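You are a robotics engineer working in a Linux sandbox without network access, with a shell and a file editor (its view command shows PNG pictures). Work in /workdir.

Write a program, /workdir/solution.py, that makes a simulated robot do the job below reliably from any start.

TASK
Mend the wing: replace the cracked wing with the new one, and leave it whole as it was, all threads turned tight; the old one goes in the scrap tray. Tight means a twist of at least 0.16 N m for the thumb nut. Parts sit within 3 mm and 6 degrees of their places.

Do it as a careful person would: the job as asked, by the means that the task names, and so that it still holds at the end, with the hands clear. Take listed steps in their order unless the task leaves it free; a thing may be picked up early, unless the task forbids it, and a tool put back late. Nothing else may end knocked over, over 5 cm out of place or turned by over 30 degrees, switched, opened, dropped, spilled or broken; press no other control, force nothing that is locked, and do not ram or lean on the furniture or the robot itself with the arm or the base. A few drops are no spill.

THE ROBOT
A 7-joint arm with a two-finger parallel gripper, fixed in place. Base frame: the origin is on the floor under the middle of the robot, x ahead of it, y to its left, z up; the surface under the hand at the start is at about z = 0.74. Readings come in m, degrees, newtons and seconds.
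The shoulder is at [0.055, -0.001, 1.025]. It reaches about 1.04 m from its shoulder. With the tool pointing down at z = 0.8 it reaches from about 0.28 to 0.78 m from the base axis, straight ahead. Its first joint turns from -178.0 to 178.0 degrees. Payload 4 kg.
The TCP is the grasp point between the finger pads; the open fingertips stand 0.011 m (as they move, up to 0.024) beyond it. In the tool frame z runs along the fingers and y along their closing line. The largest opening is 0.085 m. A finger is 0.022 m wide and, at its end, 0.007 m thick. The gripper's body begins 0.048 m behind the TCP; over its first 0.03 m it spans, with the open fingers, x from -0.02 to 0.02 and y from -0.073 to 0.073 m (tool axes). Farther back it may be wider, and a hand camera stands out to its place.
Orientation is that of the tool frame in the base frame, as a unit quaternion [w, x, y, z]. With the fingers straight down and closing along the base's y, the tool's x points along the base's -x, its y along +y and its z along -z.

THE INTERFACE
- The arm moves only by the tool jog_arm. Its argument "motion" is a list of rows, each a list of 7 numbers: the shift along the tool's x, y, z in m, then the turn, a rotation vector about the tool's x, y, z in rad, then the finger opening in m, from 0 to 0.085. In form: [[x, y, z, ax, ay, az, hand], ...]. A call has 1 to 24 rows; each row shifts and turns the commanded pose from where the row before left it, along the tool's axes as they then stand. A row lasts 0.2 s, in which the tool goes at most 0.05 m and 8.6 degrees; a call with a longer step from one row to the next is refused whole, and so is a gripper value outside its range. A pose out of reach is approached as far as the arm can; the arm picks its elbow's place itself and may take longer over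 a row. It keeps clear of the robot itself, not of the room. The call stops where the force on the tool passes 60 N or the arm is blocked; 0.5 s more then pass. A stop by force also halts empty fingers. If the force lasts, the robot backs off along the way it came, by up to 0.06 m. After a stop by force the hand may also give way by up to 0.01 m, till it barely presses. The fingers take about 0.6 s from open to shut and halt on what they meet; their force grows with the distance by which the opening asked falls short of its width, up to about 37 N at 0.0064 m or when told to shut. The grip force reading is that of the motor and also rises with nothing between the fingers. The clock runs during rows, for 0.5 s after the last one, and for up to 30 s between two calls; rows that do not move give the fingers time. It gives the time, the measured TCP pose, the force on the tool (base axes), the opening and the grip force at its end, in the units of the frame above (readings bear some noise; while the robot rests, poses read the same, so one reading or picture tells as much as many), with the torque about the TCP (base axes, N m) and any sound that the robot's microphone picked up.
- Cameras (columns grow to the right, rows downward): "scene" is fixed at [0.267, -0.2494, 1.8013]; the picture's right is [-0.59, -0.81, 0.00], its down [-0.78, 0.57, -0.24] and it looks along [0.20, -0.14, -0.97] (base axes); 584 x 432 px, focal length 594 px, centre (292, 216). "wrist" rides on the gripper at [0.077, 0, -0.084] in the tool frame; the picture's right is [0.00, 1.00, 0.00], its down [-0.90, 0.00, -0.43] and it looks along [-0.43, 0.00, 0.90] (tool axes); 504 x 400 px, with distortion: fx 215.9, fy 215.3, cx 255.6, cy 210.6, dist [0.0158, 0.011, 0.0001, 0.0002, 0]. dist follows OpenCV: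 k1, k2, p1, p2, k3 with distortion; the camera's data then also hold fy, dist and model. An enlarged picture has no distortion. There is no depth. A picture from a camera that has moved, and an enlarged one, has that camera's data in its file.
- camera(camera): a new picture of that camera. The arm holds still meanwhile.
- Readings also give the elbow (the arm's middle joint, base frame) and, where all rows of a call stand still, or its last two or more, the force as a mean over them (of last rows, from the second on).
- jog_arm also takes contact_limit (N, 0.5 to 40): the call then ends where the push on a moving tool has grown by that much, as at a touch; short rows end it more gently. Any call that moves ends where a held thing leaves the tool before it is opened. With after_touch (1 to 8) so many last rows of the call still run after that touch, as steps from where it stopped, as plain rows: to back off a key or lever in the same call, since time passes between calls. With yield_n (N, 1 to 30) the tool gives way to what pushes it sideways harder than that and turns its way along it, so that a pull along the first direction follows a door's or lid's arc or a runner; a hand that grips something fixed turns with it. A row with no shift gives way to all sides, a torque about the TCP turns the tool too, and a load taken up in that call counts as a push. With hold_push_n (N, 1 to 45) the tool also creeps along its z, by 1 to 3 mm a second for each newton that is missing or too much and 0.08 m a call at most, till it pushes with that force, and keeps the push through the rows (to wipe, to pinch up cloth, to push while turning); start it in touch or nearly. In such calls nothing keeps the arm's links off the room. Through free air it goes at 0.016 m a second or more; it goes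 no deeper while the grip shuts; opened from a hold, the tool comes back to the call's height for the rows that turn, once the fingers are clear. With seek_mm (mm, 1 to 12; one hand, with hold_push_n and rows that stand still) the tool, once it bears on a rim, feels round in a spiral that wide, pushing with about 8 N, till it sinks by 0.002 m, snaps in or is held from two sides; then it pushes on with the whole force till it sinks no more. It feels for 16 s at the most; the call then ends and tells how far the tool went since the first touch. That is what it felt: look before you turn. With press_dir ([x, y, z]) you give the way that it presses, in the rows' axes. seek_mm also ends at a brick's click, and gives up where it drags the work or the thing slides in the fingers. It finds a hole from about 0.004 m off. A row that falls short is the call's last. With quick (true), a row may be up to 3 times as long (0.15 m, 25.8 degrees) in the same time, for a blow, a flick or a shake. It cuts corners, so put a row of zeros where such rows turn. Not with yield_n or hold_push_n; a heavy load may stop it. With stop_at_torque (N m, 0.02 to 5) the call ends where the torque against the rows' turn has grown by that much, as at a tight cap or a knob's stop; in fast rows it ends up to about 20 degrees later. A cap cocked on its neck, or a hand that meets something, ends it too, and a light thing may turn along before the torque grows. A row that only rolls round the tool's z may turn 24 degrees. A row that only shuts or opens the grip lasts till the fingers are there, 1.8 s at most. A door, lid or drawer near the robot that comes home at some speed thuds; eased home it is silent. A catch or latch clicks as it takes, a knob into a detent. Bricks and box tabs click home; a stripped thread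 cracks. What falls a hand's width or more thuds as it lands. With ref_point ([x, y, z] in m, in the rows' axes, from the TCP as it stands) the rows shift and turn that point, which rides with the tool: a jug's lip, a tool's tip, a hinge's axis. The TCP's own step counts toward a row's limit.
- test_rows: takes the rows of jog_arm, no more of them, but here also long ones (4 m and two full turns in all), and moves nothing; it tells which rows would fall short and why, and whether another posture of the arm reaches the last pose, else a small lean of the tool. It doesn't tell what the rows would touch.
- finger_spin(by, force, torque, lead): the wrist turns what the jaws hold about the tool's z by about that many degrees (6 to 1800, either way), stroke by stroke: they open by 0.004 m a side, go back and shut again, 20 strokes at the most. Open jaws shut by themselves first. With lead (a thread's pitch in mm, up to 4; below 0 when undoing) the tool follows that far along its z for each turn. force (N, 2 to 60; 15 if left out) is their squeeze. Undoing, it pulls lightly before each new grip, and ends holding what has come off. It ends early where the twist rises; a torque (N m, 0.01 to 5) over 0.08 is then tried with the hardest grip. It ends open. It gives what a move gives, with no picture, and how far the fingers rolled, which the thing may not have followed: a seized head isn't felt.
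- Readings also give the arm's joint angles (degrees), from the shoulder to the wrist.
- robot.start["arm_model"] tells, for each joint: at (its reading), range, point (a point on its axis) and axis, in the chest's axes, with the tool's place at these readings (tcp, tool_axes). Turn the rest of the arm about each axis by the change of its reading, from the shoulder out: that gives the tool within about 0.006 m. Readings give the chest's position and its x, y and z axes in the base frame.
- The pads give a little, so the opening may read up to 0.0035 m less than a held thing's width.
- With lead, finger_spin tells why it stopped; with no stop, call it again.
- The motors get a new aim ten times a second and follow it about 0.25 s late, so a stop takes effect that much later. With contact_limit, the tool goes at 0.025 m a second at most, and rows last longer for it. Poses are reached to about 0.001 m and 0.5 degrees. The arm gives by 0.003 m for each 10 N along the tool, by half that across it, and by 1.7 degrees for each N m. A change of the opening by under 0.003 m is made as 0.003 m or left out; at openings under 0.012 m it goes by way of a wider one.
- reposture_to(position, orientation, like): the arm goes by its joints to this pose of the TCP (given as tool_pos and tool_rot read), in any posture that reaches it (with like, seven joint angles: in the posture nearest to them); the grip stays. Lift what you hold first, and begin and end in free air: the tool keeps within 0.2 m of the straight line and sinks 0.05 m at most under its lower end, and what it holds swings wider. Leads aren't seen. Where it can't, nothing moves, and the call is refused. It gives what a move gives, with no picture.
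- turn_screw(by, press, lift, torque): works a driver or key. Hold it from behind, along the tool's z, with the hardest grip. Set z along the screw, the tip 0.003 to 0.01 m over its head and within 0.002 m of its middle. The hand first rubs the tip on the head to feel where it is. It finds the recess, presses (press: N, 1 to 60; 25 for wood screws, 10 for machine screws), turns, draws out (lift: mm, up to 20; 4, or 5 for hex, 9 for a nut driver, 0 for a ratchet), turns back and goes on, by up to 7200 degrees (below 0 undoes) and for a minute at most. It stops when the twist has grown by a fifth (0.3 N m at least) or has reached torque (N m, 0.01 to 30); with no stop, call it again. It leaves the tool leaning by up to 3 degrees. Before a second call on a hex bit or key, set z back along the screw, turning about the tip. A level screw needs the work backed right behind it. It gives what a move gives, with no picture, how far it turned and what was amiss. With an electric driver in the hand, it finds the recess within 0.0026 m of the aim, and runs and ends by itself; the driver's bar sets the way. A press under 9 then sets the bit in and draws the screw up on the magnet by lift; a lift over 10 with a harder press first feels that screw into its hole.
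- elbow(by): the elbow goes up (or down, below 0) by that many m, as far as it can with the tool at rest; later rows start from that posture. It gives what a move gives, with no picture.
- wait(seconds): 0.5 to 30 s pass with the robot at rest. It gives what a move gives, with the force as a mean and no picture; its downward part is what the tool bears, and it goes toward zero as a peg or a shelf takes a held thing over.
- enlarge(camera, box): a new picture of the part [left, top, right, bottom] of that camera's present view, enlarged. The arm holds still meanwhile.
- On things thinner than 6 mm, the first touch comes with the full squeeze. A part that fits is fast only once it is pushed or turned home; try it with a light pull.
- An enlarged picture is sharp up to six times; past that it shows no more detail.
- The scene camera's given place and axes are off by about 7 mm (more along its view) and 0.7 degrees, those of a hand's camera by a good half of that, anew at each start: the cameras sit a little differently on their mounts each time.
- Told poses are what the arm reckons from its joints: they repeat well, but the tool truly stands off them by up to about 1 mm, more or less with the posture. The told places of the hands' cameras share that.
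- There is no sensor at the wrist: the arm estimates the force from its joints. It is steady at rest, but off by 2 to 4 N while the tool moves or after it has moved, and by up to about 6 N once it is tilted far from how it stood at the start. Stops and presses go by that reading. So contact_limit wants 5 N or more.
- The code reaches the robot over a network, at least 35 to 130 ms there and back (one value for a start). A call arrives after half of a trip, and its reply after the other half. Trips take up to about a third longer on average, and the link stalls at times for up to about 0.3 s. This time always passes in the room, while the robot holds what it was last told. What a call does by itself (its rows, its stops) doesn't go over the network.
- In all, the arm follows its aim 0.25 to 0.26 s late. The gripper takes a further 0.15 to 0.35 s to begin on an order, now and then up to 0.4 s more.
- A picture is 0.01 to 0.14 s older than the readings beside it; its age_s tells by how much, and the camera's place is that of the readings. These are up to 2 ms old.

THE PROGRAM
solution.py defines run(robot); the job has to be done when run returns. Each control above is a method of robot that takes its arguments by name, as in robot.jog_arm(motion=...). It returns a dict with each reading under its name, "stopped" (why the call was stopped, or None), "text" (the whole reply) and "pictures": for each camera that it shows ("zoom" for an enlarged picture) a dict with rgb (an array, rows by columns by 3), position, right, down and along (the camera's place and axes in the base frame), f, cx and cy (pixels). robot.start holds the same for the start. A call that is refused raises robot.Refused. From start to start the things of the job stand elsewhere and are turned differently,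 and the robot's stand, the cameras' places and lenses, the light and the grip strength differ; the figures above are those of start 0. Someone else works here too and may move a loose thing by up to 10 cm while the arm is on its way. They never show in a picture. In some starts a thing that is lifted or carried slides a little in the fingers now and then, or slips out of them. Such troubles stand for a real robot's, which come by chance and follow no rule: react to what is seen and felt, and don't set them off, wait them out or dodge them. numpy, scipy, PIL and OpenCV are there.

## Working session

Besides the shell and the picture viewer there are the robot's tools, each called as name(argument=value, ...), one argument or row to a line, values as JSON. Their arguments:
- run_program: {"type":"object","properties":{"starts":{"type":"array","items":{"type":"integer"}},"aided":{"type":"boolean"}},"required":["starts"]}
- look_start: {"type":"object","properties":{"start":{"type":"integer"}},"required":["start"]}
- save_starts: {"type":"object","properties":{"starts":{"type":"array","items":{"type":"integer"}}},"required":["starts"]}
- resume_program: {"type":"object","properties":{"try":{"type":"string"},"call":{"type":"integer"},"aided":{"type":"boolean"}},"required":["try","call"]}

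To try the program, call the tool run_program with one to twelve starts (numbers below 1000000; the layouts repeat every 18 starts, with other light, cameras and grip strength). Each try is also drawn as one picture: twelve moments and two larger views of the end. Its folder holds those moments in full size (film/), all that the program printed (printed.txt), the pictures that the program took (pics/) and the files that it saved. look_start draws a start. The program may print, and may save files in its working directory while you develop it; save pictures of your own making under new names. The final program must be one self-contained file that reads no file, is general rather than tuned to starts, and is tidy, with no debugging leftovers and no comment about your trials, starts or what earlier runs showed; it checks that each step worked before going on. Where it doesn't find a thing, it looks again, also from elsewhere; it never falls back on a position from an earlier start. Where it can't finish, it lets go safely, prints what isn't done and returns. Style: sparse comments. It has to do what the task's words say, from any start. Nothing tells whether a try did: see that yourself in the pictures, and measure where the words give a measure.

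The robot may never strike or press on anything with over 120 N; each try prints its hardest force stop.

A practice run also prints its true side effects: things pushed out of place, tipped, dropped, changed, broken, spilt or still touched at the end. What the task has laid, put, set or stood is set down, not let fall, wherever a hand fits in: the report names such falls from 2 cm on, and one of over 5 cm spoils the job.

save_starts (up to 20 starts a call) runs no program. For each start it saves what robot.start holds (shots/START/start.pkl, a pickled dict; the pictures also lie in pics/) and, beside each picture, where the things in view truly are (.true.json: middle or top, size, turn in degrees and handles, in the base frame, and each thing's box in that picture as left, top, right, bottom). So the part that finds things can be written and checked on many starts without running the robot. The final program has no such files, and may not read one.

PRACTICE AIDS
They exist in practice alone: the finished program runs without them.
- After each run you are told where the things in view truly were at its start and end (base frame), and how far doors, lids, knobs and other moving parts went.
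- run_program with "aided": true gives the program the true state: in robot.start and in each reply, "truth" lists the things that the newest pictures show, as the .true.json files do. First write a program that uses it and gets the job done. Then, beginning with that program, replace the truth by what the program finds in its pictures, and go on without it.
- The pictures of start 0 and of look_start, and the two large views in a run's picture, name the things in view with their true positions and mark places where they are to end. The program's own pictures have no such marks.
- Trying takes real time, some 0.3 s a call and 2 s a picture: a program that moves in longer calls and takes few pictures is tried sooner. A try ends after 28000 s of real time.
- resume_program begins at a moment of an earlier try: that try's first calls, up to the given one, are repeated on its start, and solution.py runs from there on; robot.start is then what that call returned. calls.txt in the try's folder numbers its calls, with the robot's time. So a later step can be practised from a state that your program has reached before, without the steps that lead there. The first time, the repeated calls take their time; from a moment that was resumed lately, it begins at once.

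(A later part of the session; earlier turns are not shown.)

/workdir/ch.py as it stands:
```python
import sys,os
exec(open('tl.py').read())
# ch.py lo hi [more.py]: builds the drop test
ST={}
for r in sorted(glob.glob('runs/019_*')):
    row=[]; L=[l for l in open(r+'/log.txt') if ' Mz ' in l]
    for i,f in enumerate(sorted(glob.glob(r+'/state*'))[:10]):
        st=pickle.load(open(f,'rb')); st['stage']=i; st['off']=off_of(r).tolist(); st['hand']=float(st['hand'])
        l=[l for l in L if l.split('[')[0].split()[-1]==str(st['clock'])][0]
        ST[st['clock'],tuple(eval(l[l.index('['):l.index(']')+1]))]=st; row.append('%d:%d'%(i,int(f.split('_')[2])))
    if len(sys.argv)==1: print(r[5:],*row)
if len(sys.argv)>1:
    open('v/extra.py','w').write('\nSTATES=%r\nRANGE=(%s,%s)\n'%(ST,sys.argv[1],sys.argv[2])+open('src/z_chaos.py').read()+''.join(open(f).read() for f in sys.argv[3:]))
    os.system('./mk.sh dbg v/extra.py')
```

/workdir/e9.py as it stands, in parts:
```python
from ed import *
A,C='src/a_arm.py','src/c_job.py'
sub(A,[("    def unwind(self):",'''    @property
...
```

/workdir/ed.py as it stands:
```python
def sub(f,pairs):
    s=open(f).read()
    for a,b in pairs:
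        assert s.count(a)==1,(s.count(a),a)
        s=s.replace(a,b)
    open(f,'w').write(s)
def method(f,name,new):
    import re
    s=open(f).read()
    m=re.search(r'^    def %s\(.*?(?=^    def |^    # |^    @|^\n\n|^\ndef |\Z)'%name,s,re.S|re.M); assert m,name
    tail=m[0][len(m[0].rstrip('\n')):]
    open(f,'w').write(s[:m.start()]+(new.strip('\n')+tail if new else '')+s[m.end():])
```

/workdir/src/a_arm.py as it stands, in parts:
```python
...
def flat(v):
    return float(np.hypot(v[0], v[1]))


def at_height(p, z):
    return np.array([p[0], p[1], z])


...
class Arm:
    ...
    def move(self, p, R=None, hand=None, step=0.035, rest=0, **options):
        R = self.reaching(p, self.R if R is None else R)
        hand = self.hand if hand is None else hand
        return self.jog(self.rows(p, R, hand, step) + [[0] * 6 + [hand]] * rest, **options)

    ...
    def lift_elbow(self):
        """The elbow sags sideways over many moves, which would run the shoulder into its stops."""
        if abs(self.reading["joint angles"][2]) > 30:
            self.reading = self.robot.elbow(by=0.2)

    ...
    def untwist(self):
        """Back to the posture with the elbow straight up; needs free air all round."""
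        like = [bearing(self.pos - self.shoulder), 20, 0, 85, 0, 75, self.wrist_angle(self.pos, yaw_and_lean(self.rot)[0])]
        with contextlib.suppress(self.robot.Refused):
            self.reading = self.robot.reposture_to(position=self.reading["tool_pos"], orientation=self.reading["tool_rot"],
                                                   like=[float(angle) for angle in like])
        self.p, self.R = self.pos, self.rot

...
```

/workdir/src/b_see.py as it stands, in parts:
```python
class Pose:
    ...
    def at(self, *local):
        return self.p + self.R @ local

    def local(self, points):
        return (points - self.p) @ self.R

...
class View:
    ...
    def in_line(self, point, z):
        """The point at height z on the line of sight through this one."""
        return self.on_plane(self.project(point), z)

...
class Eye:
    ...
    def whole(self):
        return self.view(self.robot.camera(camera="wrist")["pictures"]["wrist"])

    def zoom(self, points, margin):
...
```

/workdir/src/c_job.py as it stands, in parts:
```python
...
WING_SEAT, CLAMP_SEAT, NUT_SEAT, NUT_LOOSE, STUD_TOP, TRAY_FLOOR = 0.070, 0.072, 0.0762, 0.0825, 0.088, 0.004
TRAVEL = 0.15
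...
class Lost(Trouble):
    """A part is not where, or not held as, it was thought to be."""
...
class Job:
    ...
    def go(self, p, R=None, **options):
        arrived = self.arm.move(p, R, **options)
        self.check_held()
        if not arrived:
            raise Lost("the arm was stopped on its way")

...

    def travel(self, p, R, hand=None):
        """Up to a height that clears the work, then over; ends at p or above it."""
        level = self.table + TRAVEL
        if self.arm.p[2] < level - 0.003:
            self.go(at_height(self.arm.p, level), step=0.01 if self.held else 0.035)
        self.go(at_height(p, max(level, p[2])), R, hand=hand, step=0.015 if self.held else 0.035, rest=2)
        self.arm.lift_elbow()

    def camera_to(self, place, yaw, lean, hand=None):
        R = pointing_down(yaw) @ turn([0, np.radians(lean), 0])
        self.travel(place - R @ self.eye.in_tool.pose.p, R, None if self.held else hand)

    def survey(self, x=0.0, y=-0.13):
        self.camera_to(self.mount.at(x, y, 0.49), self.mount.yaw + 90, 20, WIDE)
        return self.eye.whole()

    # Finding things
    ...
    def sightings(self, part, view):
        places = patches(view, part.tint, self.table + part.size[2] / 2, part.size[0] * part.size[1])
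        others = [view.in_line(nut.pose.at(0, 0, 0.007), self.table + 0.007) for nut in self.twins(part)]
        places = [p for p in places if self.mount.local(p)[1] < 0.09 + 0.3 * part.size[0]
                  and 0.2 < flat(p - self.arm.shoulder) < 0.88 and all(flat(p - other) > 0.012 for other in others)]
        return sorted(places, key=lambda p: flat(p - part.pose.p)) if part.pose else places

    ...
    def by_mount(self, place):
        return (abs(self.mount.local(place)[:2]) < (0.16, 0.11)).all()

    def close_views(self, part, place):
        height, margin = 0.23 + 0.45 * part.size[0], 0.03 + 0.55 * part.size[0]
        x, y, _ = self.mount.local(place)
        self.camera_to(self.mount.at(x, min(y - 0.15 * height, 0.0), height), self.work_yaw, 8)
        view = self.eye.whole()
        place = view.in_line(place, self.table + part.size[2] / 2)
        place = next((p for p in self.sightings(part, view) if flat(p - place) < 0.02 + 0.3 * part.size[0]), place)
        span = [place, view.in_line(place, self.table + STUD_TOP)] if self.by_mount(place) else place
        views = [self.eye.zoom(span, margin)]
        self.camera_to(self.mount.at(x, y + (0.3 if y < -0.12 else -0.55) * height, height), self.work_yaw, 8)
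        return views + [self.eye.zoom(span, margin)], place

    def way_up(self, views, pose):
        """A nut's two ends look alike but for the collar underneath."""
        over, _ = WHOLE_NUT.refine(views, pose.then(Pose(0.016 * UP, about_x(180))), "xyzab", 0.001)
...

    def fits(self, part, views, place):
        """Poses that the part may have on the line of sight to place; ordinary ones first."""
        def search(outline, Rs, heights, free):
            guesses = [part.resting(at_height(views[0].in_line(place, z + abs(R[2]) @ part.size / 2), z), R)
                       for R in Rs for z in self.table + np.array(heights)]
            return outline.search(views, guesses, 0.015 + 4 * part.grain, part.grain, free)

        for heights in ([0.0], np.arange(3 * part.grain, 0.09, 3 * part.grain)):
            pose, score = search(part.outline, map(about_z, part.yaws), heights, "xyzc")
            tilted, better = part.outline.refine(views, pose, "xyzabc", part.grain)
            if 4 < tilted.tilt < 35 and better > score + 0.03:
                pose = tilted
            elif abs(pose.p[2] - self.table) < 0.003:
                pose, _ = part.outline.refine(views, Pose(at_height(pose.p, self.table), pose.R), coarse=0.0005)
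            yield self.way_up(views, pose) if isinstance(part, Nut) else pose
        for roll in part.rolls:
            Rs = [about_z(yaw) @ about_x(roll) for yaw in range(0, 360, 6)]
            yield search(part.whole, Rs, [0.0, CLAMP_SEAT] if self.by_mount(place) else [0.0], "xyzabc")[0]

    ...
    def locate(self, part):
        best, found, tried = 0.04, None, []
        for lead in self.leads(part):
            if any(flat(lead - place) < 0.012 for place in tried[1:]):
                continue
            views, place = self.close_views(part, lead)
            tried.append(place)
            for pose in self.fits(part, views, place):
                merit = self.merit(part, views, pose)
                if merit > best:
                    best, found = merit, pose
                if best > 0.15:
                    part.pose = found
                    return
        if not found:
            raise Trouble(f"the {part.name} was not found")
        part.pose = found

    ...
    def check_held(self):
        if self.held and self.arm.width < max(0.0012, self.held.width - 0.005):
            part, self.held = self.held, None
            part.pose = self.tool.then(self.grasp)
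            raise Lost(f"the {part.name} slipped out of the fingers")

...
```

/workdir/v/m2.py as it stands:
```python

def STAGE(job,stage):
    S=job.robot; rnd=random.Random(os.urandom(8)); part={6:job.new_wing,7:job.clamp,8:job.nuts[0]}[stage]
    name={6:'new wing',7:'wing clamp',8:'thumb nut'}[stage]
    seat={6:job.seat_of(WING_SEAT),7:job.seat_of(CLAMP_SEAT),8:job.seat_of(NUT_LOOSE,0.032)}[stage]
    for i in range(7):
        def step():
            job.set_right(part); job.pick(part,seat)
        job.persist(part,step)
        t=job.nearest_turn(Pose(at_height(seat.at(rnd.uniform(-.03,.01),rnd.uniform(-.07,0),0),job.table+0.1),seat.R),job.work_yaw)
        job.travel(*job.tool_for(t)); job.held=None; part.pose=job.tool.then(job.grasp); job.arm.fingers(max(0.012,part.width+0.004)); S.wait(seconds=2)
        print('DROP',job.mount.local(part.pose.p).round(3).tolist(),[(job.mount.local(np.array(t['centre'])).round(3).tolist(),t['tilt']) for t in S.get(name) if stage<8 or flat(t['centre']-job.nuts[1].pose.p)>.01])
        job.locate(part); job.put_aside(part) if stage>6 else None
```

run_program(
  starts=[100,30,17],
  aided=true,
)

```text
start 100: the program ran to its end; ended at 24 s after 4 calls; force stops 0; side effects: none; picture: runs/045_start100/film.png
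truly, at the start (base frame, m): new wing middle [0.67, -0.184, 0.759], turned 65.0 degrees; wing clamp middle [0.513, -0.371, 0.82], turned -135.0 degrees; thumb nut middle [0.535, -0.349, 0.823], turned -135.0 degrees; thumb nut middle [0.49, -0.394, 0.823], turned -135.0 degrees; cracked wing middle [0.513, -0.372, 0.829], turned -135.0 degrees; scrap top [0.301, -0.584, 0.744], turned -122.0 degrees
truly, at the end (base frame, m): new wing middle [0.67, -0.184, 0.759], turned 65.0 degrees; wing clamp middle [0.513, -0.371, 0.82], turned -135.0 degrees; thumb nut middle [0.535, -0.349, 0.823], turned -135.0 degrees; thumb nut middle [0.49, -0.394, 0.823], turned -135.0 degrees; cracked wing middle [0.513, -0.372, 0.829], turned -135.0 degrees; scrap top [0.301, -0.584, 0.744], turned -122.0 degrees
start 0.0 [121.1, -43.5, 80.6, 90.8, 43.1, 95.8, 141.5] [ 0.4587 -0.0407  1.0614] None
untwist 8.3 [-10.7, 13.0, -5.9, 88.9, 1.4, 78.3, 113.7] [ 0.4582 -0.041   1.0617] None

flip 16.4 [152.4, -13.1, 156.7, 89.9, 5.3, 78.1, 112.6] [ 0.4581 -0.0409  1.0618] None
untwist 24.4 [-10.1, 12.7, -5.3, 89.2, 1.3, 78.0, 113.5] [ 0.4581 -0.0405  1.0615] None

start 30: the program ran to its end; ended at 5 s after 4 calls; force stops 0; side effects: none; picture: runs/045_start30/film.png
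truly, at the start (base frame, m): new wing middle [0.513, 0.423, 0.759], turned 171.0 degrees; wing clamp middle [0.575, 0.2, 0.82], turned -90.0 degrees; thumb nut middle [0.575, 0.232, 0.823], turned -90.0 degrees; thumb nut middle [0.575, 0.168, 0.823], turned -90.0 degrees; cracked wing middle [0.576, 0.2, 0.829], turned -90.0 degrees; scrap top [0.53, -0.061, 0.744], turned -109.0 degrees
truly, at the end (base frame, m): new wing middle [0.513, 0.423, 0.759], turned 171.0 degrees; wing clamp middle [0.575, 0.2, 0.82], turned -90.0 degrees; thumb nut middle [0.575, 0.232, 0.823], turned -90.0 degrees; thumb nut middle [0.575, 0.168, 0.823], turned -90.0 degrees; cracked wing middle [0.576, 0.2, 0.829], turned -90.0 degrees; scrap top [0.53, -0.061, 0.744], turned -109.0 degrees
start 0.0 [40.5, 26.0, -1.8, 69.6, 0.8, 84.4, 137.9] [0.4313 0.3308 1.063 ] None
untwist 4.2 [47.3, 26.1, 9.7, 69.5, -4.1, 84.9, 72.5] [0.4316 0.3305 1.0632] None

it found no way there; nothing moved
flip 4.2 [47.3, 26.1, 9.7, 69.5, -4.1, 84.9, 72.5] [0.4316 0.3305 1.0632] None
untwist 5.2 [47.3, 26.1, 9.7, 69.5, -4.2, 84.9, 72.6] [0.4315 0.3306 1.0634] None

start 17: the program ran to its end; ended at 19 s after 4 calls; force stops 0; side effects: none; picture: runs/045_start17/film.png
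truly, at the start (base frame, m): new wing middle [0.26, 0.485, 0.759], turned 34.0 degrees; wing clamp middle [0.548, 0.407, 0.82], turned -45.0 degrees; thumb nut middle [0.525, 0.429, 0.823], turned -45.0 degrees; thumb nut middle [0.571, 0.384, 0.823], turned -45.0 degrees; cracked wing middle [0.549, 0.407, 0.829], turned -45.0 degrees; scrap top [0.653, 0.11, 0.744], turned -19.0 degrees; scrap tray middle [0.653, 0.11, 0.758], turned -19.0 degrees
truly, at the end (base frame, m): new wing middle [0.26, 0.485, 0.759], turned 34.0 degrees; wing clamp middle [0.548, 0.407, 0.82], turned -45.0 degrees; thumb nut middle [0.525, 0.429, 0.823], turned -45.0 degrees; thumb nut middle [0.571, 0.384, 0.823], turned -45.0 degrees; cracked wing middle [0.549, 0.407, 0.829], turned -45.0 degrees; scrap top [0.653, 0.11, 0.744], turned -19.0 degrees; scrap tray middle [0.653, 0.11, 0.758], turned -19.0 degrees
start 0.0 [50.1, 32.1, 94.8, 81.9, -32.4, 99.3, -140.2] [ 0.4597 -0.0265  1.1164] None
untwist 3.8 [-0.8, 11.6, 4.1, 80.5, -0.8, 87.7, -104.8] [ 0.4597 -0.0268  1.116 ] None

flip 11.2 [149.3, -12.3, 149.9, 81.5, 6.1, 87.4, -108.8] [ 0.4597 -0.0267  1.1157] None
untwist 18.6 [-0.5, 11.5, 4.7, 80.7, -1.0, 87.5, -104.2] [ 0.4597 -0.027   1.116 ] None
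```

```bash
cd /workdir && grep " Mz " runs/019_start30/log.txt | awk '{for(i=1;i<=NF;i++) if($i ~ /^J/){split(substr($i,2),a,","); t=(a[3]>60||a[3]<-60); if(t!=o) print prev "\n" $1,$2,$3,$4,$5,$6,$7,$i; o=t; prev=$1" "$2" "$3$4$5" "$6" "$i}}' | head -12; cat > e10.py <<'E'
from ed import *
A,C='src/a_arm.py','src/c_job.py'
method(C,'travel','''
    def travel(self, p, R, hand=None):
        """Up to a height that clears the work, then over; ends at p or above it."""
        arm, level, step = self.arm, self.table + TRAVEL, 0.015 if self.held else 0.035
        if arm.p[2] < level - 0.003:
            self.go(at_height(arm.p, level), step=0.01 if self.held else step)
        for again in (False, True):
            if again or arm.twisted:
                arm.move(at_height(arm.p, max(arm.p[2], self.table + 0.32)), step=step)
                arm.untwist()
            arrived = arm.move(at_height(p, max(level, p[2])), R, hand, step, rest=2)
            self.check_held()
            if arrived:
                return arm.lift_elbow()
        raise Lost("the arm was stopped on its way")
''')
method(C,'close_views','''
    def close_views(self, part, place):
        """Two pictures of the place, and the spots in them that are worth a search."""
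        height, margin = 0.23 + 0.45 * part.size[0], 0.03 + 0.55 * part.size[0]
        x, y, _ = self.mount.local(place)
        self.camera_to(self.mount.at(x, min(y - 0.15 * height, 0.0), height), self.work_yaw, 8)
        view = self.eye.whole()
        place = view.in_line(place, self.table + part.size[2] / 2)
        spots = [place] + [p for p in self.sightings(part, view) if 0.01 < flat(p - place) < 0.03 + 0.4 * part.size[0]][:1]
        span = spots + [view.in_line(spot, self.table + STUD_TOP) for spot in spots if self.by_mount(spot)]
        views = [self.eye.zoom(span, margin)]
        self.camera_to(self.mount.at(x, y + (0.3 if y < -0.12 else -0.55) * height, height), self.work_yaw, 8)
        return views + [self.eye.zoom(span, margin)], spots
''')
sub(C,[("def fits(self, part, views, place):","def fits(self, part, views, spots):"),("on the line of sight to place;","on the lines of sight to these spots;"),
("views[0].in_line(place, z","views[0].in_line(spot, z"),("for R in Rs for z in self.table + np.array(heights)]","for R in Rs for z in self.table + np.array(heights) for spot in spots]"),
("""            if any(flat(lead - place) < 0.012 for place in tried[1:]):
                continue
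            views, place = self.close_views(part, lead)
            tried.append(place)
            for pose in self.fits(part, views, place):""","""            if any(flat(lead - place) < 0.012 for place in tried[1:]):
                continue
            tried.append(lead)
            views, spots = self.close_views(part, lead)
            for pose in self.fits(part, views, spots):"""),
("""if self.mount.local(p)[1] < 0.09 + 0.3 * part.size[0]
                  and 0.2 <""","""if -0.38 < self.mount.local(p)[1] < 0.09 + 0.3 * part.size[0]
                  and 0.22 <""")])
E
python3 e10.py; python3 ch.py 900 1000 v/m2.py
```

```text
find_mount 2.1 [0.4309,0.331,1.0632] y110.8 J71,32,53,71,-24,89,89
find_mount 6.0 [0.4896, 0.162, 1.1218] y21.0 l22.1 J92,16,93,94,-25,66,24
find_mount 7.7 [0.4898,0.1618,1.1223] y20.9 J84,7,72,94,-10,62,11
find_mount 10.6 [0.4093, 0.3574, 1.1224] y45.7 l22.0 J90,13,56,87,-16,64,14
locate 547.0 [0.3349,-0.1255,0.9984] y90.0 J-47,6,-17,110,-6,68,122
survey 552.4 [0.402, 0.2012, 1.1233] y0.1 l20.2 J-62,-8,-90,95,1,68,-29
```

resume_program(
  try="019_start22",
  call=290,
  aided=true,
)

```text
start 22: the program crashed; ended at 603 s after 25 calls; force stops 0; side effects: none; picture: runs/046_start22/film.png
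truly, at the start (base frame, m): new wing middle [0.512, -0.494, 0.759], turned 96.0 degrees; wing clamp middle [0.3, -0.575, 0.82], turned -180.0 degrees; thumb nut middle [0.332, -0.575, 0.823], turned -180.0 degrees; thumb nut middle [0.268, -0.575, 0.823], turned -180.0 degrees; cracked wing middle [0.3, -0.576, 0.829], turned -180.0 degrees; scrap top [0.003, -0.487, 0.744], turned 179.0 degrees; scrap tray middle [0.003, -0.487, 0.758], turned 179.0 degrees; wing leaflet middle [0.265, -0.78, 0.873], turned 168.0 degrees
truly, at the end (base frame, m): new wing middle [0.3, -0.576, 0.829], turned 180.0 degrees; wing clamp middle [0.294, -0.435, 0.748], turned 172.0 degrees; thumb nut middle [0.3, -0.327, 0.747], turned -1.0 degrees; thumb nut middle [0.301, -0.407, 0.747], turned 105.0 degrees; cracked wing middle [0.001, -0.489, 0.763], turned 179.0 degrees; scrap tray middle [0.003, -0.487, 0.758], turned 179.0 degrees; wing leaflet middle [0.265, -0.78, 0.873], turned 168.0 degrees
DROP [0.006, -0.04, 0.121] [([0.006, -0.14, 0.008], 0)]
Traceback (most recent call last):
  File "solution.py", line 1312, in run
    try: STAGE(job,stage); print('OK stage',stage)
         ~~~~~^^^^^^^^^^^
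  File "solution.py", line 1335, in STAGE
    job.locate(part); job.put_aside(part) if stage>6 else None
    ~~~~~~~~~~^^^^^^
  File "solution.py", line 1254, in g
    r=f(self,*a,**k)
  File "solution.py", line 736, in locate
    for pose in self.fits(part, views, spots):
                ~~~~~~~~~^^^^^^^^^^^^^^^^^^^^
  File "solution.py", line 715, in fits
    yield search(part.whole, Rs, [0.0, CLAMP_SEAT] if self.by_mount(place) else [0.0], "xyzabc")[0]
                                                                    ^^^^^
NameError: name 'place' is not defined. Did you mean: 'slice'?
```

resume_program(
  try="019_start22",
  call=320,
  aided=true,
)

```text
start 22: the program crashed; ended at 734 s after 80 calls; force stops 0; side effects: wg nut on the floor; picture: runs/047_start22/film.png
truly, at the start (base frame, m): new wing middle [0.512, -0.494, 0.759], turned 96.0 degrees; wing clamp middle [0.3, -0.575, 0.82], turned -180.0 degrees; thumb nut middle [0.332, -0.575, 0.823], turned -180.0 degrees; thumb nut middle [0.268, -0.575, 0.823], turned -180.0 degrees; cracked wing middle [0.3, -0.576, 0.829], turned -180.0 degrees; scrap top [0.003, -0.487, 0.744], turned 179.0 degrees; scrap tray middle [0.003, -0.487, 0.758], turned 179.0 degrees; wing leaflet middle [0.265, -0.78, 0.873], turned 168.0 degrees
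truly, at the end (base frame, m): new wing middle [0.3, -0.576, 0.829], turned 180.0 degrees; wing clamp middle [0.3, -0.575, 0.82], turned -180.0 degrees; thumb nut middle [0.3, -0.327, 0.747], turned -1.0 degrees; thumb nut middle [0.421, 0.416, 0.012], turned -93.0 degrees; cracked wing middle [0.001, -0.489, 0.763], turned 179.0 degrees; scrap tray middle [0.002, -0.487, 0.758], turned 179.0 degrees; wing leaflet middle [0.265, -0.78, 0.873], turned 168.0 degrees
DROP [0.03, -0.017, 0.124] [([0.031, -0.021, 0.079], 0)]
Trying again: the fingers met something at the first nut.
DROP [0.018, -0.06, 0.126] [([-0.356, -0.389, 0.011], 81)]
Traceback (most recent call last):
  File "solution.py", line 1312, in run
    try: STAGE(job,stage); print('OK stage',stage)
         ~~~~~^^^^^^^^^^^
  File "solution.py", line 1335, in STAGE
    job.locate(part); job.put_aside(part) if stage>6 else None
    ~~~~~~~~~~^^^^^^
  File "solution.py", line 1254, in g
    r=f(self,*a,**k)
  File "solution.py", line 736, in locate
    for pose in self.fits(part, views, spots):
                ~~~~~~~~~^^^^^^^^^^^^^^^^^^^^
  File "solution.py", line 715, in fits
    yield search(part.whole, Rs, [0.0, CLAMP_SEAT] if self.by_mount(place) else [0.0], "xyzabc")[0]
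                                                                    ^^^^^
NameError: name 'place' is not defined. Did you mean: 'slice'?
```

```bash
cd /workdir && cat mk.sh && wc -l src/*.py && cat src/a_arm.py
```

```text
#!/bin/sh
cd /workdir
if [ "$1" = dbg ]; then cat src/a_arm.py src/b_see.py src/c_job.py src/x_dbg.py src/y_wrap.py $2 > solution.py; else cat src/a_arm.py src/b_see.py src/c_job.py > solution.py; fi
python3 -m py_compile solution.py
  186 src/a_arm.py
  282 src/b_see.py
  736 src/c_job.py
  113 src/x_aided.py
   34 src/x_dbg.py
   43 src/y_wrap.py
   38 src/z_chaos.py
 1432 total
import contextlib
import copy

import cv2
import numpy as np
from scipy import ndimage as ndi
from scipy.optimize import least_squares
from scipy.spatial import ConvexHull
from scipy.spatial.transform import Rotation as Rot

UP = np.array([0.0, 0.0, 1.0])
TIPS = 0.0238           # fingertips beyond the TCP at small openings
FINGER = 0.022


class Trouble(Exception):
    pass


def wrap(deg):
    return (deg + 180.0) % 360.0 - 180.0


def heading(deg):
    return np.array([np.cos(np.radians(deg)), np.sin(np.radians(deg)), 0.0])


def bearing(v):
    return np.degrees(np.arctan2(v[1], v[0]))


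def flat(v):
    return float(np.hypot(v[0], v[1]))


def at_height(p, z):
    return np.array([p[0], p[1], z])


def turn(rotvec):
    return Rot.from_rotvec(rotvec).as_matrix()


def rotvec(R):
    return Rot.from_matrix(R).as_rotvec()


def about_x(deg):
    return turn([np.radians(deg), 0, 0])


def about_z(deg):
    return turn(np.radians(deg) * UP)


def pointing_down(yaw):
    return about_z(yaw) @ np.diag([1.0, -1.0, -1.0])


def yaw_and_lean(R):
    axis = np.cross(-UP, R[:, 2])
    size = np.linalg.norm(axis)
    lean = axis / max(size, 1e-9) * np.arctan2(size, -R[2, 2])
    return bearing((turn(-lean) @ R)[:, 0]), lean


class Arm:
    """Absolute moves on top of the relative rows; p and R are the commanded pose."""

    def __init__(self, robot):
        self.robot = robot
        self.reading = start = robot.start
        model = start["arm_model"]
        joints = np.array(model["point"])
        self.shoulder = start["chest position"] + at_height(joints[0], joints[1][2]) @ np.array(start["chest axes"])
        self.reach = np.linalg.norm(joints[3] - joints[1]) + np.linalg.norm(joints[5] - joints[3]) - 0.007
        self.hand_length = np.linalg.norm(model["tcp"] - joints[5])
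        self.hand = min(0.085, start["width"])
        self.p, self.R = self.pos, self.rot

    @property
    def pos(self):
        return np.array(self.reading["tool_pos"])

    @property
    def rot(self):
        return Rot.from_quat(np.roll(self.reading["tool_rot"], -1)).as_matrix()

    @property
    def width(self):
        return self.reading["width"]

    @property
    def push(self):
        return np.linalg.norm(self.reading["contact_force"])

    def wrist_angle(self, p, yaw):
        return wrap(yaw - bearing(p - self.shoulder))

    def reaching(self, p, R):
        """R, leant outward just as far as it takes to reach p."""
        axis = np.cross(heading(bearing(p - self.shoulder)), UP)
        for lean in np.radians(np.arange(0, 40, 0.1)):
            leant = turn(lean * axis) @ R
            if np.linalg.norm(p - self.hand_length * leant[:, 2] - self.shoulder) < self.reach:
                return leant
        raise Trouble("a place is out of reach")

    def jog(self, rows, **options):
        """False if the rows were stopped or fell short."""
        rows = [[float(x) for x in row] for row in rows]
        for i in range(0, len(rows), 24):
            self.reading = self.robot.jog_arm(motion=rows[i:i + 24], **options)
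            for row in rows[i:i + 24]:
                self.p, self.R = self.p + self.R @ row[:3], self.R @ turn(row[3:6])
            self.hand = row[6]
            if self.reading["stopped"] or "out of reach" in self.reading["text"]:
                self.p, self.R = self.pos, self.rot
                return False
        return True

    def rows(self, p, R, hand, step):
        """Rows of a straight move that keeps the last joint off its end stop."""
        (yaw0, lean0), (yaw1, lean1) = yaw_and_lean(self.R), yaw_and_lean(R)
        swing = (self.wrist_angle(p, yaw1) - self.wrist_angle(self.p, yaw0)
                 + wrap(bearing(p - self.shoulder) - bearing(self.p - self.shoulder)))
        angle = abs(swing) + np.degrees(np.linalg.norm(lean1 - lean0))
        count = int(max(np.linalg.norm(p - self.p) / step, angle / 8.3)) + 1
        rows, here = [], self.R
        for share in np.arange(1, count + 1) / count:
            then = turn(lean0 + share * (lean1 - lean0)) @ pointing_down(yaw0 + share * swing)
            rows.append([*((p - self.p) / count @ here), *rotvec(here.T @ then), hand])
            here = then
        return rows

    def move(self, p, R=None, hand=None, step=0.035, rest=0, **options):
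        R = self.reaching(p, self.R if R is None else R)
        hand = self.hand if hand is None else hand
        return self.jog(self.rows(p, R, hand, step) + [[0] * 6 + [hand]] * rest, **options)

    def rise(self, dz, **options):
        return self.move(self.p + dz * UP, **options)

    def settle(self, p, R, tolerance=0.0005, tries=6):
        """Small corrections are ignored by the arm, so each goes by way of a hop."""
        R = self.reaching(p, R)
        for _ in range(tries):
            if self.push > 10:
                return False
            off, twist = self.pos - self.p, rotvec(self.R.T @ self.rot)
            self.p = self.p + np.where(abs(off) > 0.001, off, 0.35 * off)
            self.R = self.R @ turn(np.where(abs(twist) > 0.008, twist, 0.5 * twist))
            error = p - self.pos
            if flat(error) < tolerance and abs(error[2]) < 0.0009 and np.linalg.norm(rotvec(R.T @ self.rot)) < 0.009:
                break
            self.jog(self.rows(p + 0.002 * UP, R, self.hand, 0.01)
                     + [[*(-0.002 * UP @ R), 0, 0, 0, self.hand], [0] * 6 + [self.hand]])
        return np.linalg.norm(p - self.pos) < 0.0025

    def lift_elbow(self):
        """The elbow sags sideways over many moves, which would run the shoulder into its stops."""
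        if abs(self.reading["joint angles"][2]) > 30:
            self.reading = self.robot.elbow(by=0.2)

    @property
    def twisted(self):
        return abs(self.reading["joint angles"][2]) > 60

    def untwist(self):
        """Back to the posture with the elbow straight up; needs free air all round."""
        like = [bearing(self.pos - self.shoulder), 20, 0, 85, 0, 75, self.wrist_angle(self.pos, yaw_and_lean(self.rot)[0])]
        with contextlib.suppress(self.robot.Refused):
            self.reading = self.robot.reposture_to(position=self.reading["tool_pos"], orientation=self.reading["tool_rot"],
                                                   like=[float(angle) for angle in like])
        self.p, self.R = self.pos, self.rot

    def unwind(self):
        self.jog(self.rolls(-self.reading["joint angles"][6] / 2, 0, self.hand))

    def fingers(self, opening):
        self.jog([[0] * 6 + [opening]] * 2)

    def rolls(self, deg, dz, hand):
        """Rows that turn the tool by deg about the vertical while it rises by dz."""
        count = int(abs(deg) / 23.9) + 1
        return [[0, 0, -dz / count, 0, 0, -np.radians(deg) / count, hand]] * count
```

```bash
cd /workdir && cat src/b_see.py
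```

```text
class Pose:
    def __init__(self, p, R):
        self.p, self.R = np.asarray(p, float), R

    def at(self, *local):
        return self.p + self.R @ local

    def local(self, points):
        return (points - self.p) @ self.R

    def then(self, inner):
        return Pose(self.at(*inner.p), self.R @ inner.R)

    def inverse(self):
        return Pose(-self.p @ self.R, self.R.T)

    def raised(self, dz):
        return Pose(self.p + dz * UP, self.R)

    def turned(self, deg):
        return Pose(self.p, self.R @ about_z(deg))

    @property
    def yaw(self):
        return bearing(self.R[:, 0])

    @property
    def roll(self):
        return np.degrees(np.arctan2(self.R[2, 1], self.R[2, 2]))

    @property
    def tilt(self):
        return np.degrees(np.arccos(np.clip(self.R[2, 2], -1, 1)))


class View:
    """A picture and its camera; fix is the correction of the camera's place and axes."""

    def __init__(self, picture, place=None, fix=(0.0,) * 6):
        self.rgb = picture["rgb"]
        self.focal = np.array([picture["f"], picture.get("fy", picture["f"])])
        self.middle = np.array([picture["cx"], picture["cy"]]) - 0.5
        self.dist = picture.get("dist", (0.0, 0.0))
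        self.told_axes = Rot.from_matrix(np.column_stack([picture[k] for k in ("right", "down", "along")])).as_matrix()
        self.told_place = np.array(picture["position"] if place is None else place)
        self.fix = fix
        self.fields = {}

    @property
    def pose(self):
        return Pose(self.told_place, self.told_axes).then(Pose(self.fix[:3], turn(self.fix[3:])))

    def bulge(self, xy):
        r2 = np.minimum((xy ** 2).sum(-1, keepdims=True), 4.0)
        return 1 + self.dist[0] * r2 + self.dist[1] * r2 ** 2

    def project(self, points):
        q = self.pose.local(points)
        xy = q[..., :2] / np.maximum(q[..., 2:], 0.005)
        return xy * self.bulge(xy) * self.focal + self.middle

    def on_plane(self, pixels, z):
        xy = (np.asarray(pixels) - self.middle) / self.focal
        xy = xy / self.bulge(xy / self.bulge(xy / self.bulge(xy)))
        camera = self.pose
        ray = np.concatenate([xy, np.ones_like(xy[..., :1])], -1) @ camera.R.T
        return camera.p + ray * (z - camera.p[2]) / np.minimum(ray[..., 2:], -0.02)

    def in_line(self, point, z):
        """The point at height z on the line of sight through this one."""
        return self.on_plane(self.project(point), z)

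    def scale(self, point):
        """Pixels per metre at that point."""
        return self.focal[0] / max(self.pose.local(point)[2], 0.02)

    def sample(self, image, pixels):
        pixels = np.clip(pixels, -9, 9999).astype(np.float32)
        return cv2.remap(image, pixels[..., 0], pixels[..., 1], cv2.INTER_LINEAR)

    def share(self, tint, points):
        return self.sample(colour(self.rgb, tint).astype(np.float32), self.project(points)).mean()

    def edges(self, blur):
        """Edge directions as doubled-angle vectors, near unit length on any clear edge."""
        if not self.fields:
            image = cv2.GaussianBlur(np.sqrt(self.rgb.astype(np.float32) + 4), (0, 0), 1.0)
            gy, gx = np.gradient(image, axis=(0, 1))
            xx, yy, xy = (gx * gx).sum(2), (gy * gy).sum(2), (gx * gy).sum(2)
            size = np.sqrt(xx + yy) + 1e-6
            self.fields[0] = np.dstack([yy - xx, -2 * xy]) / (size * (size + 0.25))[..., None]
        blur = max(0.5, round(2 * blur) / 2)
        if blur not in self.fields:
            self.fields[blur] = cv2.GaussianBlur(self.fields[0], (0, 0), blur)
        return self.fields[blur]


class Outline:
    """Points along a part's edges, from lines given in mm. Convex solids, given by their corners, may hide some."""

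    def __init__(self, *groups, solids=(), rough=0.0):
        self.rough = rough
        self.solids = [ConvexHull(np.vstack(corners) / 1000).equations for corners in solids]
        points, tangents = [], []
        for spacing, lines in groups:
            for line in lines:
                for a, b in zip(np.array(line[:-1], float), np.array(line[1:], float)):
                    length = np.linalg.norm(b - a)
                    count = max(1, round(length / spacing))
                    points += [a + (b - a) * (i + 0.5) / count for i in range(count)]
                    tangents += [(b - a) / length] * count
        self.points, self.tangents = np.array(points) / 1000, np.array(tangents) / 1000

    def mirrored(self):
        other = copy.copy(self)
        other.points, other.tangents = self.points * (-1, 1, 1), self.tangents * (-1, 1, 1)
        return other

    def shown(self, view, pose):
        rays = pose.local(view.pose.p) - self.points
        shown = np.ones(len(rays), bool)
        for faces in self.solids:
            rate = rays @ faces[:, :3].T + 1e-12
            crossing = -(self.points @ faces[:, :3].T + faces[:, 3] + 0.0003) / rate
            shown &= np.where(rate < 0, crossing, 0).max(1) >= np.where(rate > 0, crossing, 1).min(1)
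        return shown

    def scores(self, views, ps, Rs, blur):
        """How well the outline lies on the pictures' edges at each pose; blur in metres."""
        total = 0.0
        for view in views:
            shown = self.shown(view, Pose(ps.mean(0), Rs[0]))
            points = self.points[shown] @ np.swapaxes(Rs, -1, -2) + ps[:, None]
            ahead = points + self.tangents[shown] @ np.swapaxes(Rs, -1, -2)
            pixels = view.project(points)
            du, dv = np.moveaxis(view.project(ahead) - pixels, -1, 0)
            edge = view.sample(view.edges(max(blur, self.rough) * view.scale(ps.mean(0))), pixels)
            total = total + ((edge[..., 0] * (du * du - dv * dv) + edge[..., 1] * 2 * du * dv)
                             / (du * du + dv * dv + 1e-9)).mean(1)
        return total / len(views)

    def merit(self, views, pose):
        """What the edges in sight score over a chance match; lengthwise and crosswise ones must both agree."""
        scores, along = [], abs(self.tangents[:, 0]) > 0.0007
        for chosen in (along, ~along):
            some = copy.copy(self)
            some.points, some.tangents = self.points[chosen], self.tangents[chosen]
            scores.append(some.scores(views, pose.p[None], pose.R[None], 0)[0])
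        return (0.8 * min(scores) + 0.2 * max(scores) - 0.28) * np.mean([self.shown(view, pose) for view in views])

    def refine(self, views, pose, free="xyc", coarse=0.002, fine=0.00005):
        """Climbs to the best pose. free: shifts along (x, y, z) and turns about (a, b, c) the part's axes."""
        grid = np.zeros((3 ** len(free), 6))
        grid[:, ["xyzabc".index(k) for k in free]] = np.indices((3,) * len(free)).reshape(len(free), -1).T - 1
        grid[:, 3:] /= np.sqrt(np.maximum((self.points ** 2).sum(1, keepdims=True) - self.points ** 2, 1e-4).max(0))
        grid = grid[np.argsort(abs(grid).sum(1))]
        step = coarse
        while step >= fine:
            turns = turn(step * grid[:, 3:])
            for _ in range(12):
                ps, Rs = pose.p + step * grid[:, :3] @ pose.R.T, pose.R @ turns
                best = self.scores(views, ps, Rs, step).argmax()
                pose = Pose(ps[best], Rs[best])
                if best == 0:
                    break
            step /= 2
        return pose, self.scores(views, pose.p[None], pose.R[None], 0)[0]

    def search(self, views, guesses, radius, step, free="xyc", keep=4):
        """The best pose, and its score, within a level radius of any of the guesses."""
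        span = np.arange(-int(radius / step), int(radius / step) + 1) * step
        shifts = np.array([(x, y, 0.0) for x in span for y in span])
        peaks = []
        for guess in guesses:
            scores = self.scores(views, guess.p + shifts, guess.R[None], 0.6 * step).reshape(len(span), -1)
            peaks += [(scores.flat[i], Pose(guess.p + shifts[i], guess.R))
                      for i in np.flatnonzero(scores == ndi.maximum_filter(scores, 3))]
        peaks.sort(key=lambda peak: -peak[0])
        return max((self.refine(views, pose, free, step / 2) for _, pose in peaks[:keep]), key=lambda fit: fit[1])


def ring(x, radius, z, count=16):
    return [(x + radius * np.cos(a), radius * np.sin(a), z) for a in np.linspace(0, 2 * np.pi, count + 1)]


def both_ends(x, profile):
    return [[(side * x, y, z) for y, z in profile] for side in (1, -1)]


def lengthwise(x, profile):
    return [[(-x, y, z), (x, y, z)] for y, z in profile]


def rectangle(x, y, z, corner):
    return both_ends(x, [(corner - y, z), (y - corner, z)]) + lengthwise(x - corner, [(y, z), (-y, z)])


def bores(radius, top):
    return [ring(32, radius, top, 24), ring(-32, radius, top, 24)]


def bores_from_one_end(radius, top):
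    return bores(radius, top) + [line[8:17] for line in bores(radius, 0)]


WING_FOLDS = [(-40, 2), (19.7, 2), (38.1, 14.8), (38.1, 28.7), (40.6, 28.7)]
WING_PLATES = both_ends(109.1, [(-42, 12), (8, 38), (44, 38)]) + both_ends(73.4, [(-36, 6), (4, 24), (38, 28)])
WING = Outline((7, lengthwise(108, WING_FOLDS)), (5, WING_PLATES + bores(3.9, 2)))
WING_AT_HAND = Outline((8, [[(-20, y, z), (85, y, z)] for y, z in WING_FOLDS[:2]]),
                       (8, [[(12, y, z), (85, y, z)] for y, z in WING_FOLDS[3:]]), (5, bores_from_one_end(3.9, 2)))
MOUNTED_WING = Outline((7, lengthwise(108, WING_FOLDS)), (5, WING_PLATES + bores(11.5, 20)))
CLAMP = Outline((3, rectangle(46, 11, 4, 4) + rectangle(11, 7, 15, 2) + bores(3.6, 4)))
CLAMP_AT_HAND = Outline((2, [[(18, y, 4), (42, y, 4)] for y in (11, -11)] + both_ends(46, [(-7, 4), (7, 4)])),
                        (3, bores_from_one_end(3.6, 4)))
NUT = Outline((9, [ring(0, 3.2, 14, 32), ring(0, 11.4, 14, 97)]), rough=0.0003)
COLLAR = Outline((9, [ring(0, 7.5, 0, 32)]), rough=0.0003)
WHOLE_NUT = Outline((9, [ring(0, 3.2, 14), ring(0, 11.5, 14, 37), ring(0, 11.5, 4, 37), ring(0, 7.5, 0, 32), ring(0, 3.8, 0)]),
                    (1, both_ends(11.7, [(0, 4), (0, 14)]) + both_ends(7.5, [(0, 0), (0, 4)])), rough=0.0003,
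                    solids=[ring(0, 11.5, 4) + ring(0, 11.5, 14), ring(0, 7.5, 0) + ring(0, 7.5, 5)])
WHOLE_CLAMP = Outline((10, rectangle(46, 11, 0, 4) + rectangle(46, 11, 4, 4)), (3, rectangle(11, 7, 15, 2)),
                      (1.5, both_ends(46, [(9, 0), (-9, 0)]) + both_ends(46, [(9, 4), (-9, 4)])
                       + both_ends(11, [(6, 4), (6, 14)]) + both_ends(11, [(-6, 4), (-6, 14)])),
                      solids=[rectangle(46, 11, 0, 4) + rectangle(46, 11, 4, 4), rectangle(11, 7, 3, 2) + rectangle(11, 7, 15, 2)])
WING_END = [(-42, 0), (-42, 12), (8, 38), (44, 38), (44, 14), (20, 0), (-42, 0)]
WING_SKIN = [[(-40, 0), (-40, 2)], [(20.3, 0), (19.7, 2)], [(40.6, 14), (38.1, 14.8)], [(40.6, 28.7), (38.1, 28.7)]]
WHOLE_WING = Outline((14, lengthwise(108, np.vstack(WING_SKIN))), (6, both_ends(109.1, WING_END) + WING_PLATES[2:]),
                     solids=[both_ends(110, a + b) for a, b in zip(WING_SKIN, WING_SKIN[1:])])
TRAY = Outline((12, rectangle(137.5, 75, 36, 10) + rectangle(134.5, 72, 36, 10)))
TRAY_PAST_WING = Outline((12, rectangle(137.5, 75, 36, 10)[:3] + rectangle(134.5, 72, 36, 10)[:3]))


def colour(rgb, name):
    hue, saturation, value = cv2.split(cv2.cvtColor(cv2.blur(rgb, (2, 2)).astype(np.float32) / 255, cv2.COLOR_RGB2HSV))
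    if name == "beige":
        warmth = cv2.blur(saturation * np.cos(np.radians(hue - 45)), (5, 5))
        return (abs(warmth - np.median(warmth[value > 0.3]) - 0.2) < 0.12) & (value > 0.25) & (saturation < 0.35)
    if name == "black":
        return (value < 0.55 * np.percentile(value, 75)) & (saturation * value < 0.1)
    low, high = {"red": (-20, 8), "orange": (8, 31), "yellow": (33, 68)}[name]
    return (wrap(hue) > low) & (wrap(hue) < high) & (saturation > 0.35) & (value > 0.2)


def patches(view, tint, z, area):
    """Middles of the patches of that colour and about that area, as if at height z; likeliest first."""
    mask = cv2.morphologyEx(colour(view.rgb, tint).astype(np.uint8), cv2.MORPH_OPEN, np.ones((3, 3)))
    found = []
    for contour in cv2.findContours(mask, cv2.RETR_EXTERNAL, cv2.CHAIN_APPROX_SIMPLE)[0]:
        shape = view.on_plane(contour[:, 0], z)[:, :2].astype(np.float32)
        ratio = cv2.contourArea(shape) / area
        if 0.2 < ratio < 4:
            found.append((abs(np.log(ratio)), at_height(cv2.minAreaRect(shape)[0], z)))
    return [middle for _, middle in sorted(found, key=lambda patch: patch[0])]


class Eye:
    """The wrist camera. All its views share one correction, which calibration fills in."""

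    def __init__(self, robot, arm):
        self.robot, self.arm, self.fix = robot, arm, np.zeros(6)
        self.in_tool = View(robot.start["pictures"]["wrist"], fix=self.fix)
        self.in_tool.told_place = (self.in_tool.told_place - arm.pos) @ arm.rot
        self.in_tool.told_axes = arm.rot.T @ self.in_tool.told_axes

    def view(self, picture):
        view = View(picture, fix=self.fix)
        view.told_place = self.arm.pos + view.told_axes @ (self.in_tool.told_place @ self.in_tool.told_axes)
        return view

    def whole(self):
        return self.view(self.robot.camera(camera="wrist")["pictures"]["wrist"])

    def zoom(self, points, margin):
        points = Pose(self.arm.pos, self.arm.rot).local(np.atleast_2d(points))
        size = np.array(self.in_tool.rgb.shape[1::-1])
        around = np.vstack([points + margin * axis for axis in np.vstack([np.eye(3), -np.eye(3)])])
        pixels = np.clip(self.in_tool.project(around), 0, size)
        half = size / 2 * np.clip((np.ptp(pixels, axis=0) / size).max(), 1 / 6, 0.99)
        middle = np.clip((pixels.min(0) + pixels.max(0)) / 2, half, size - half)
        box = [int(round(x)) for x in (*(middle - half), *(middle + half))]
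        return self.view(self.robot.enlarge(camera="wrist", box=box)["pictures"]["zoom"])
```

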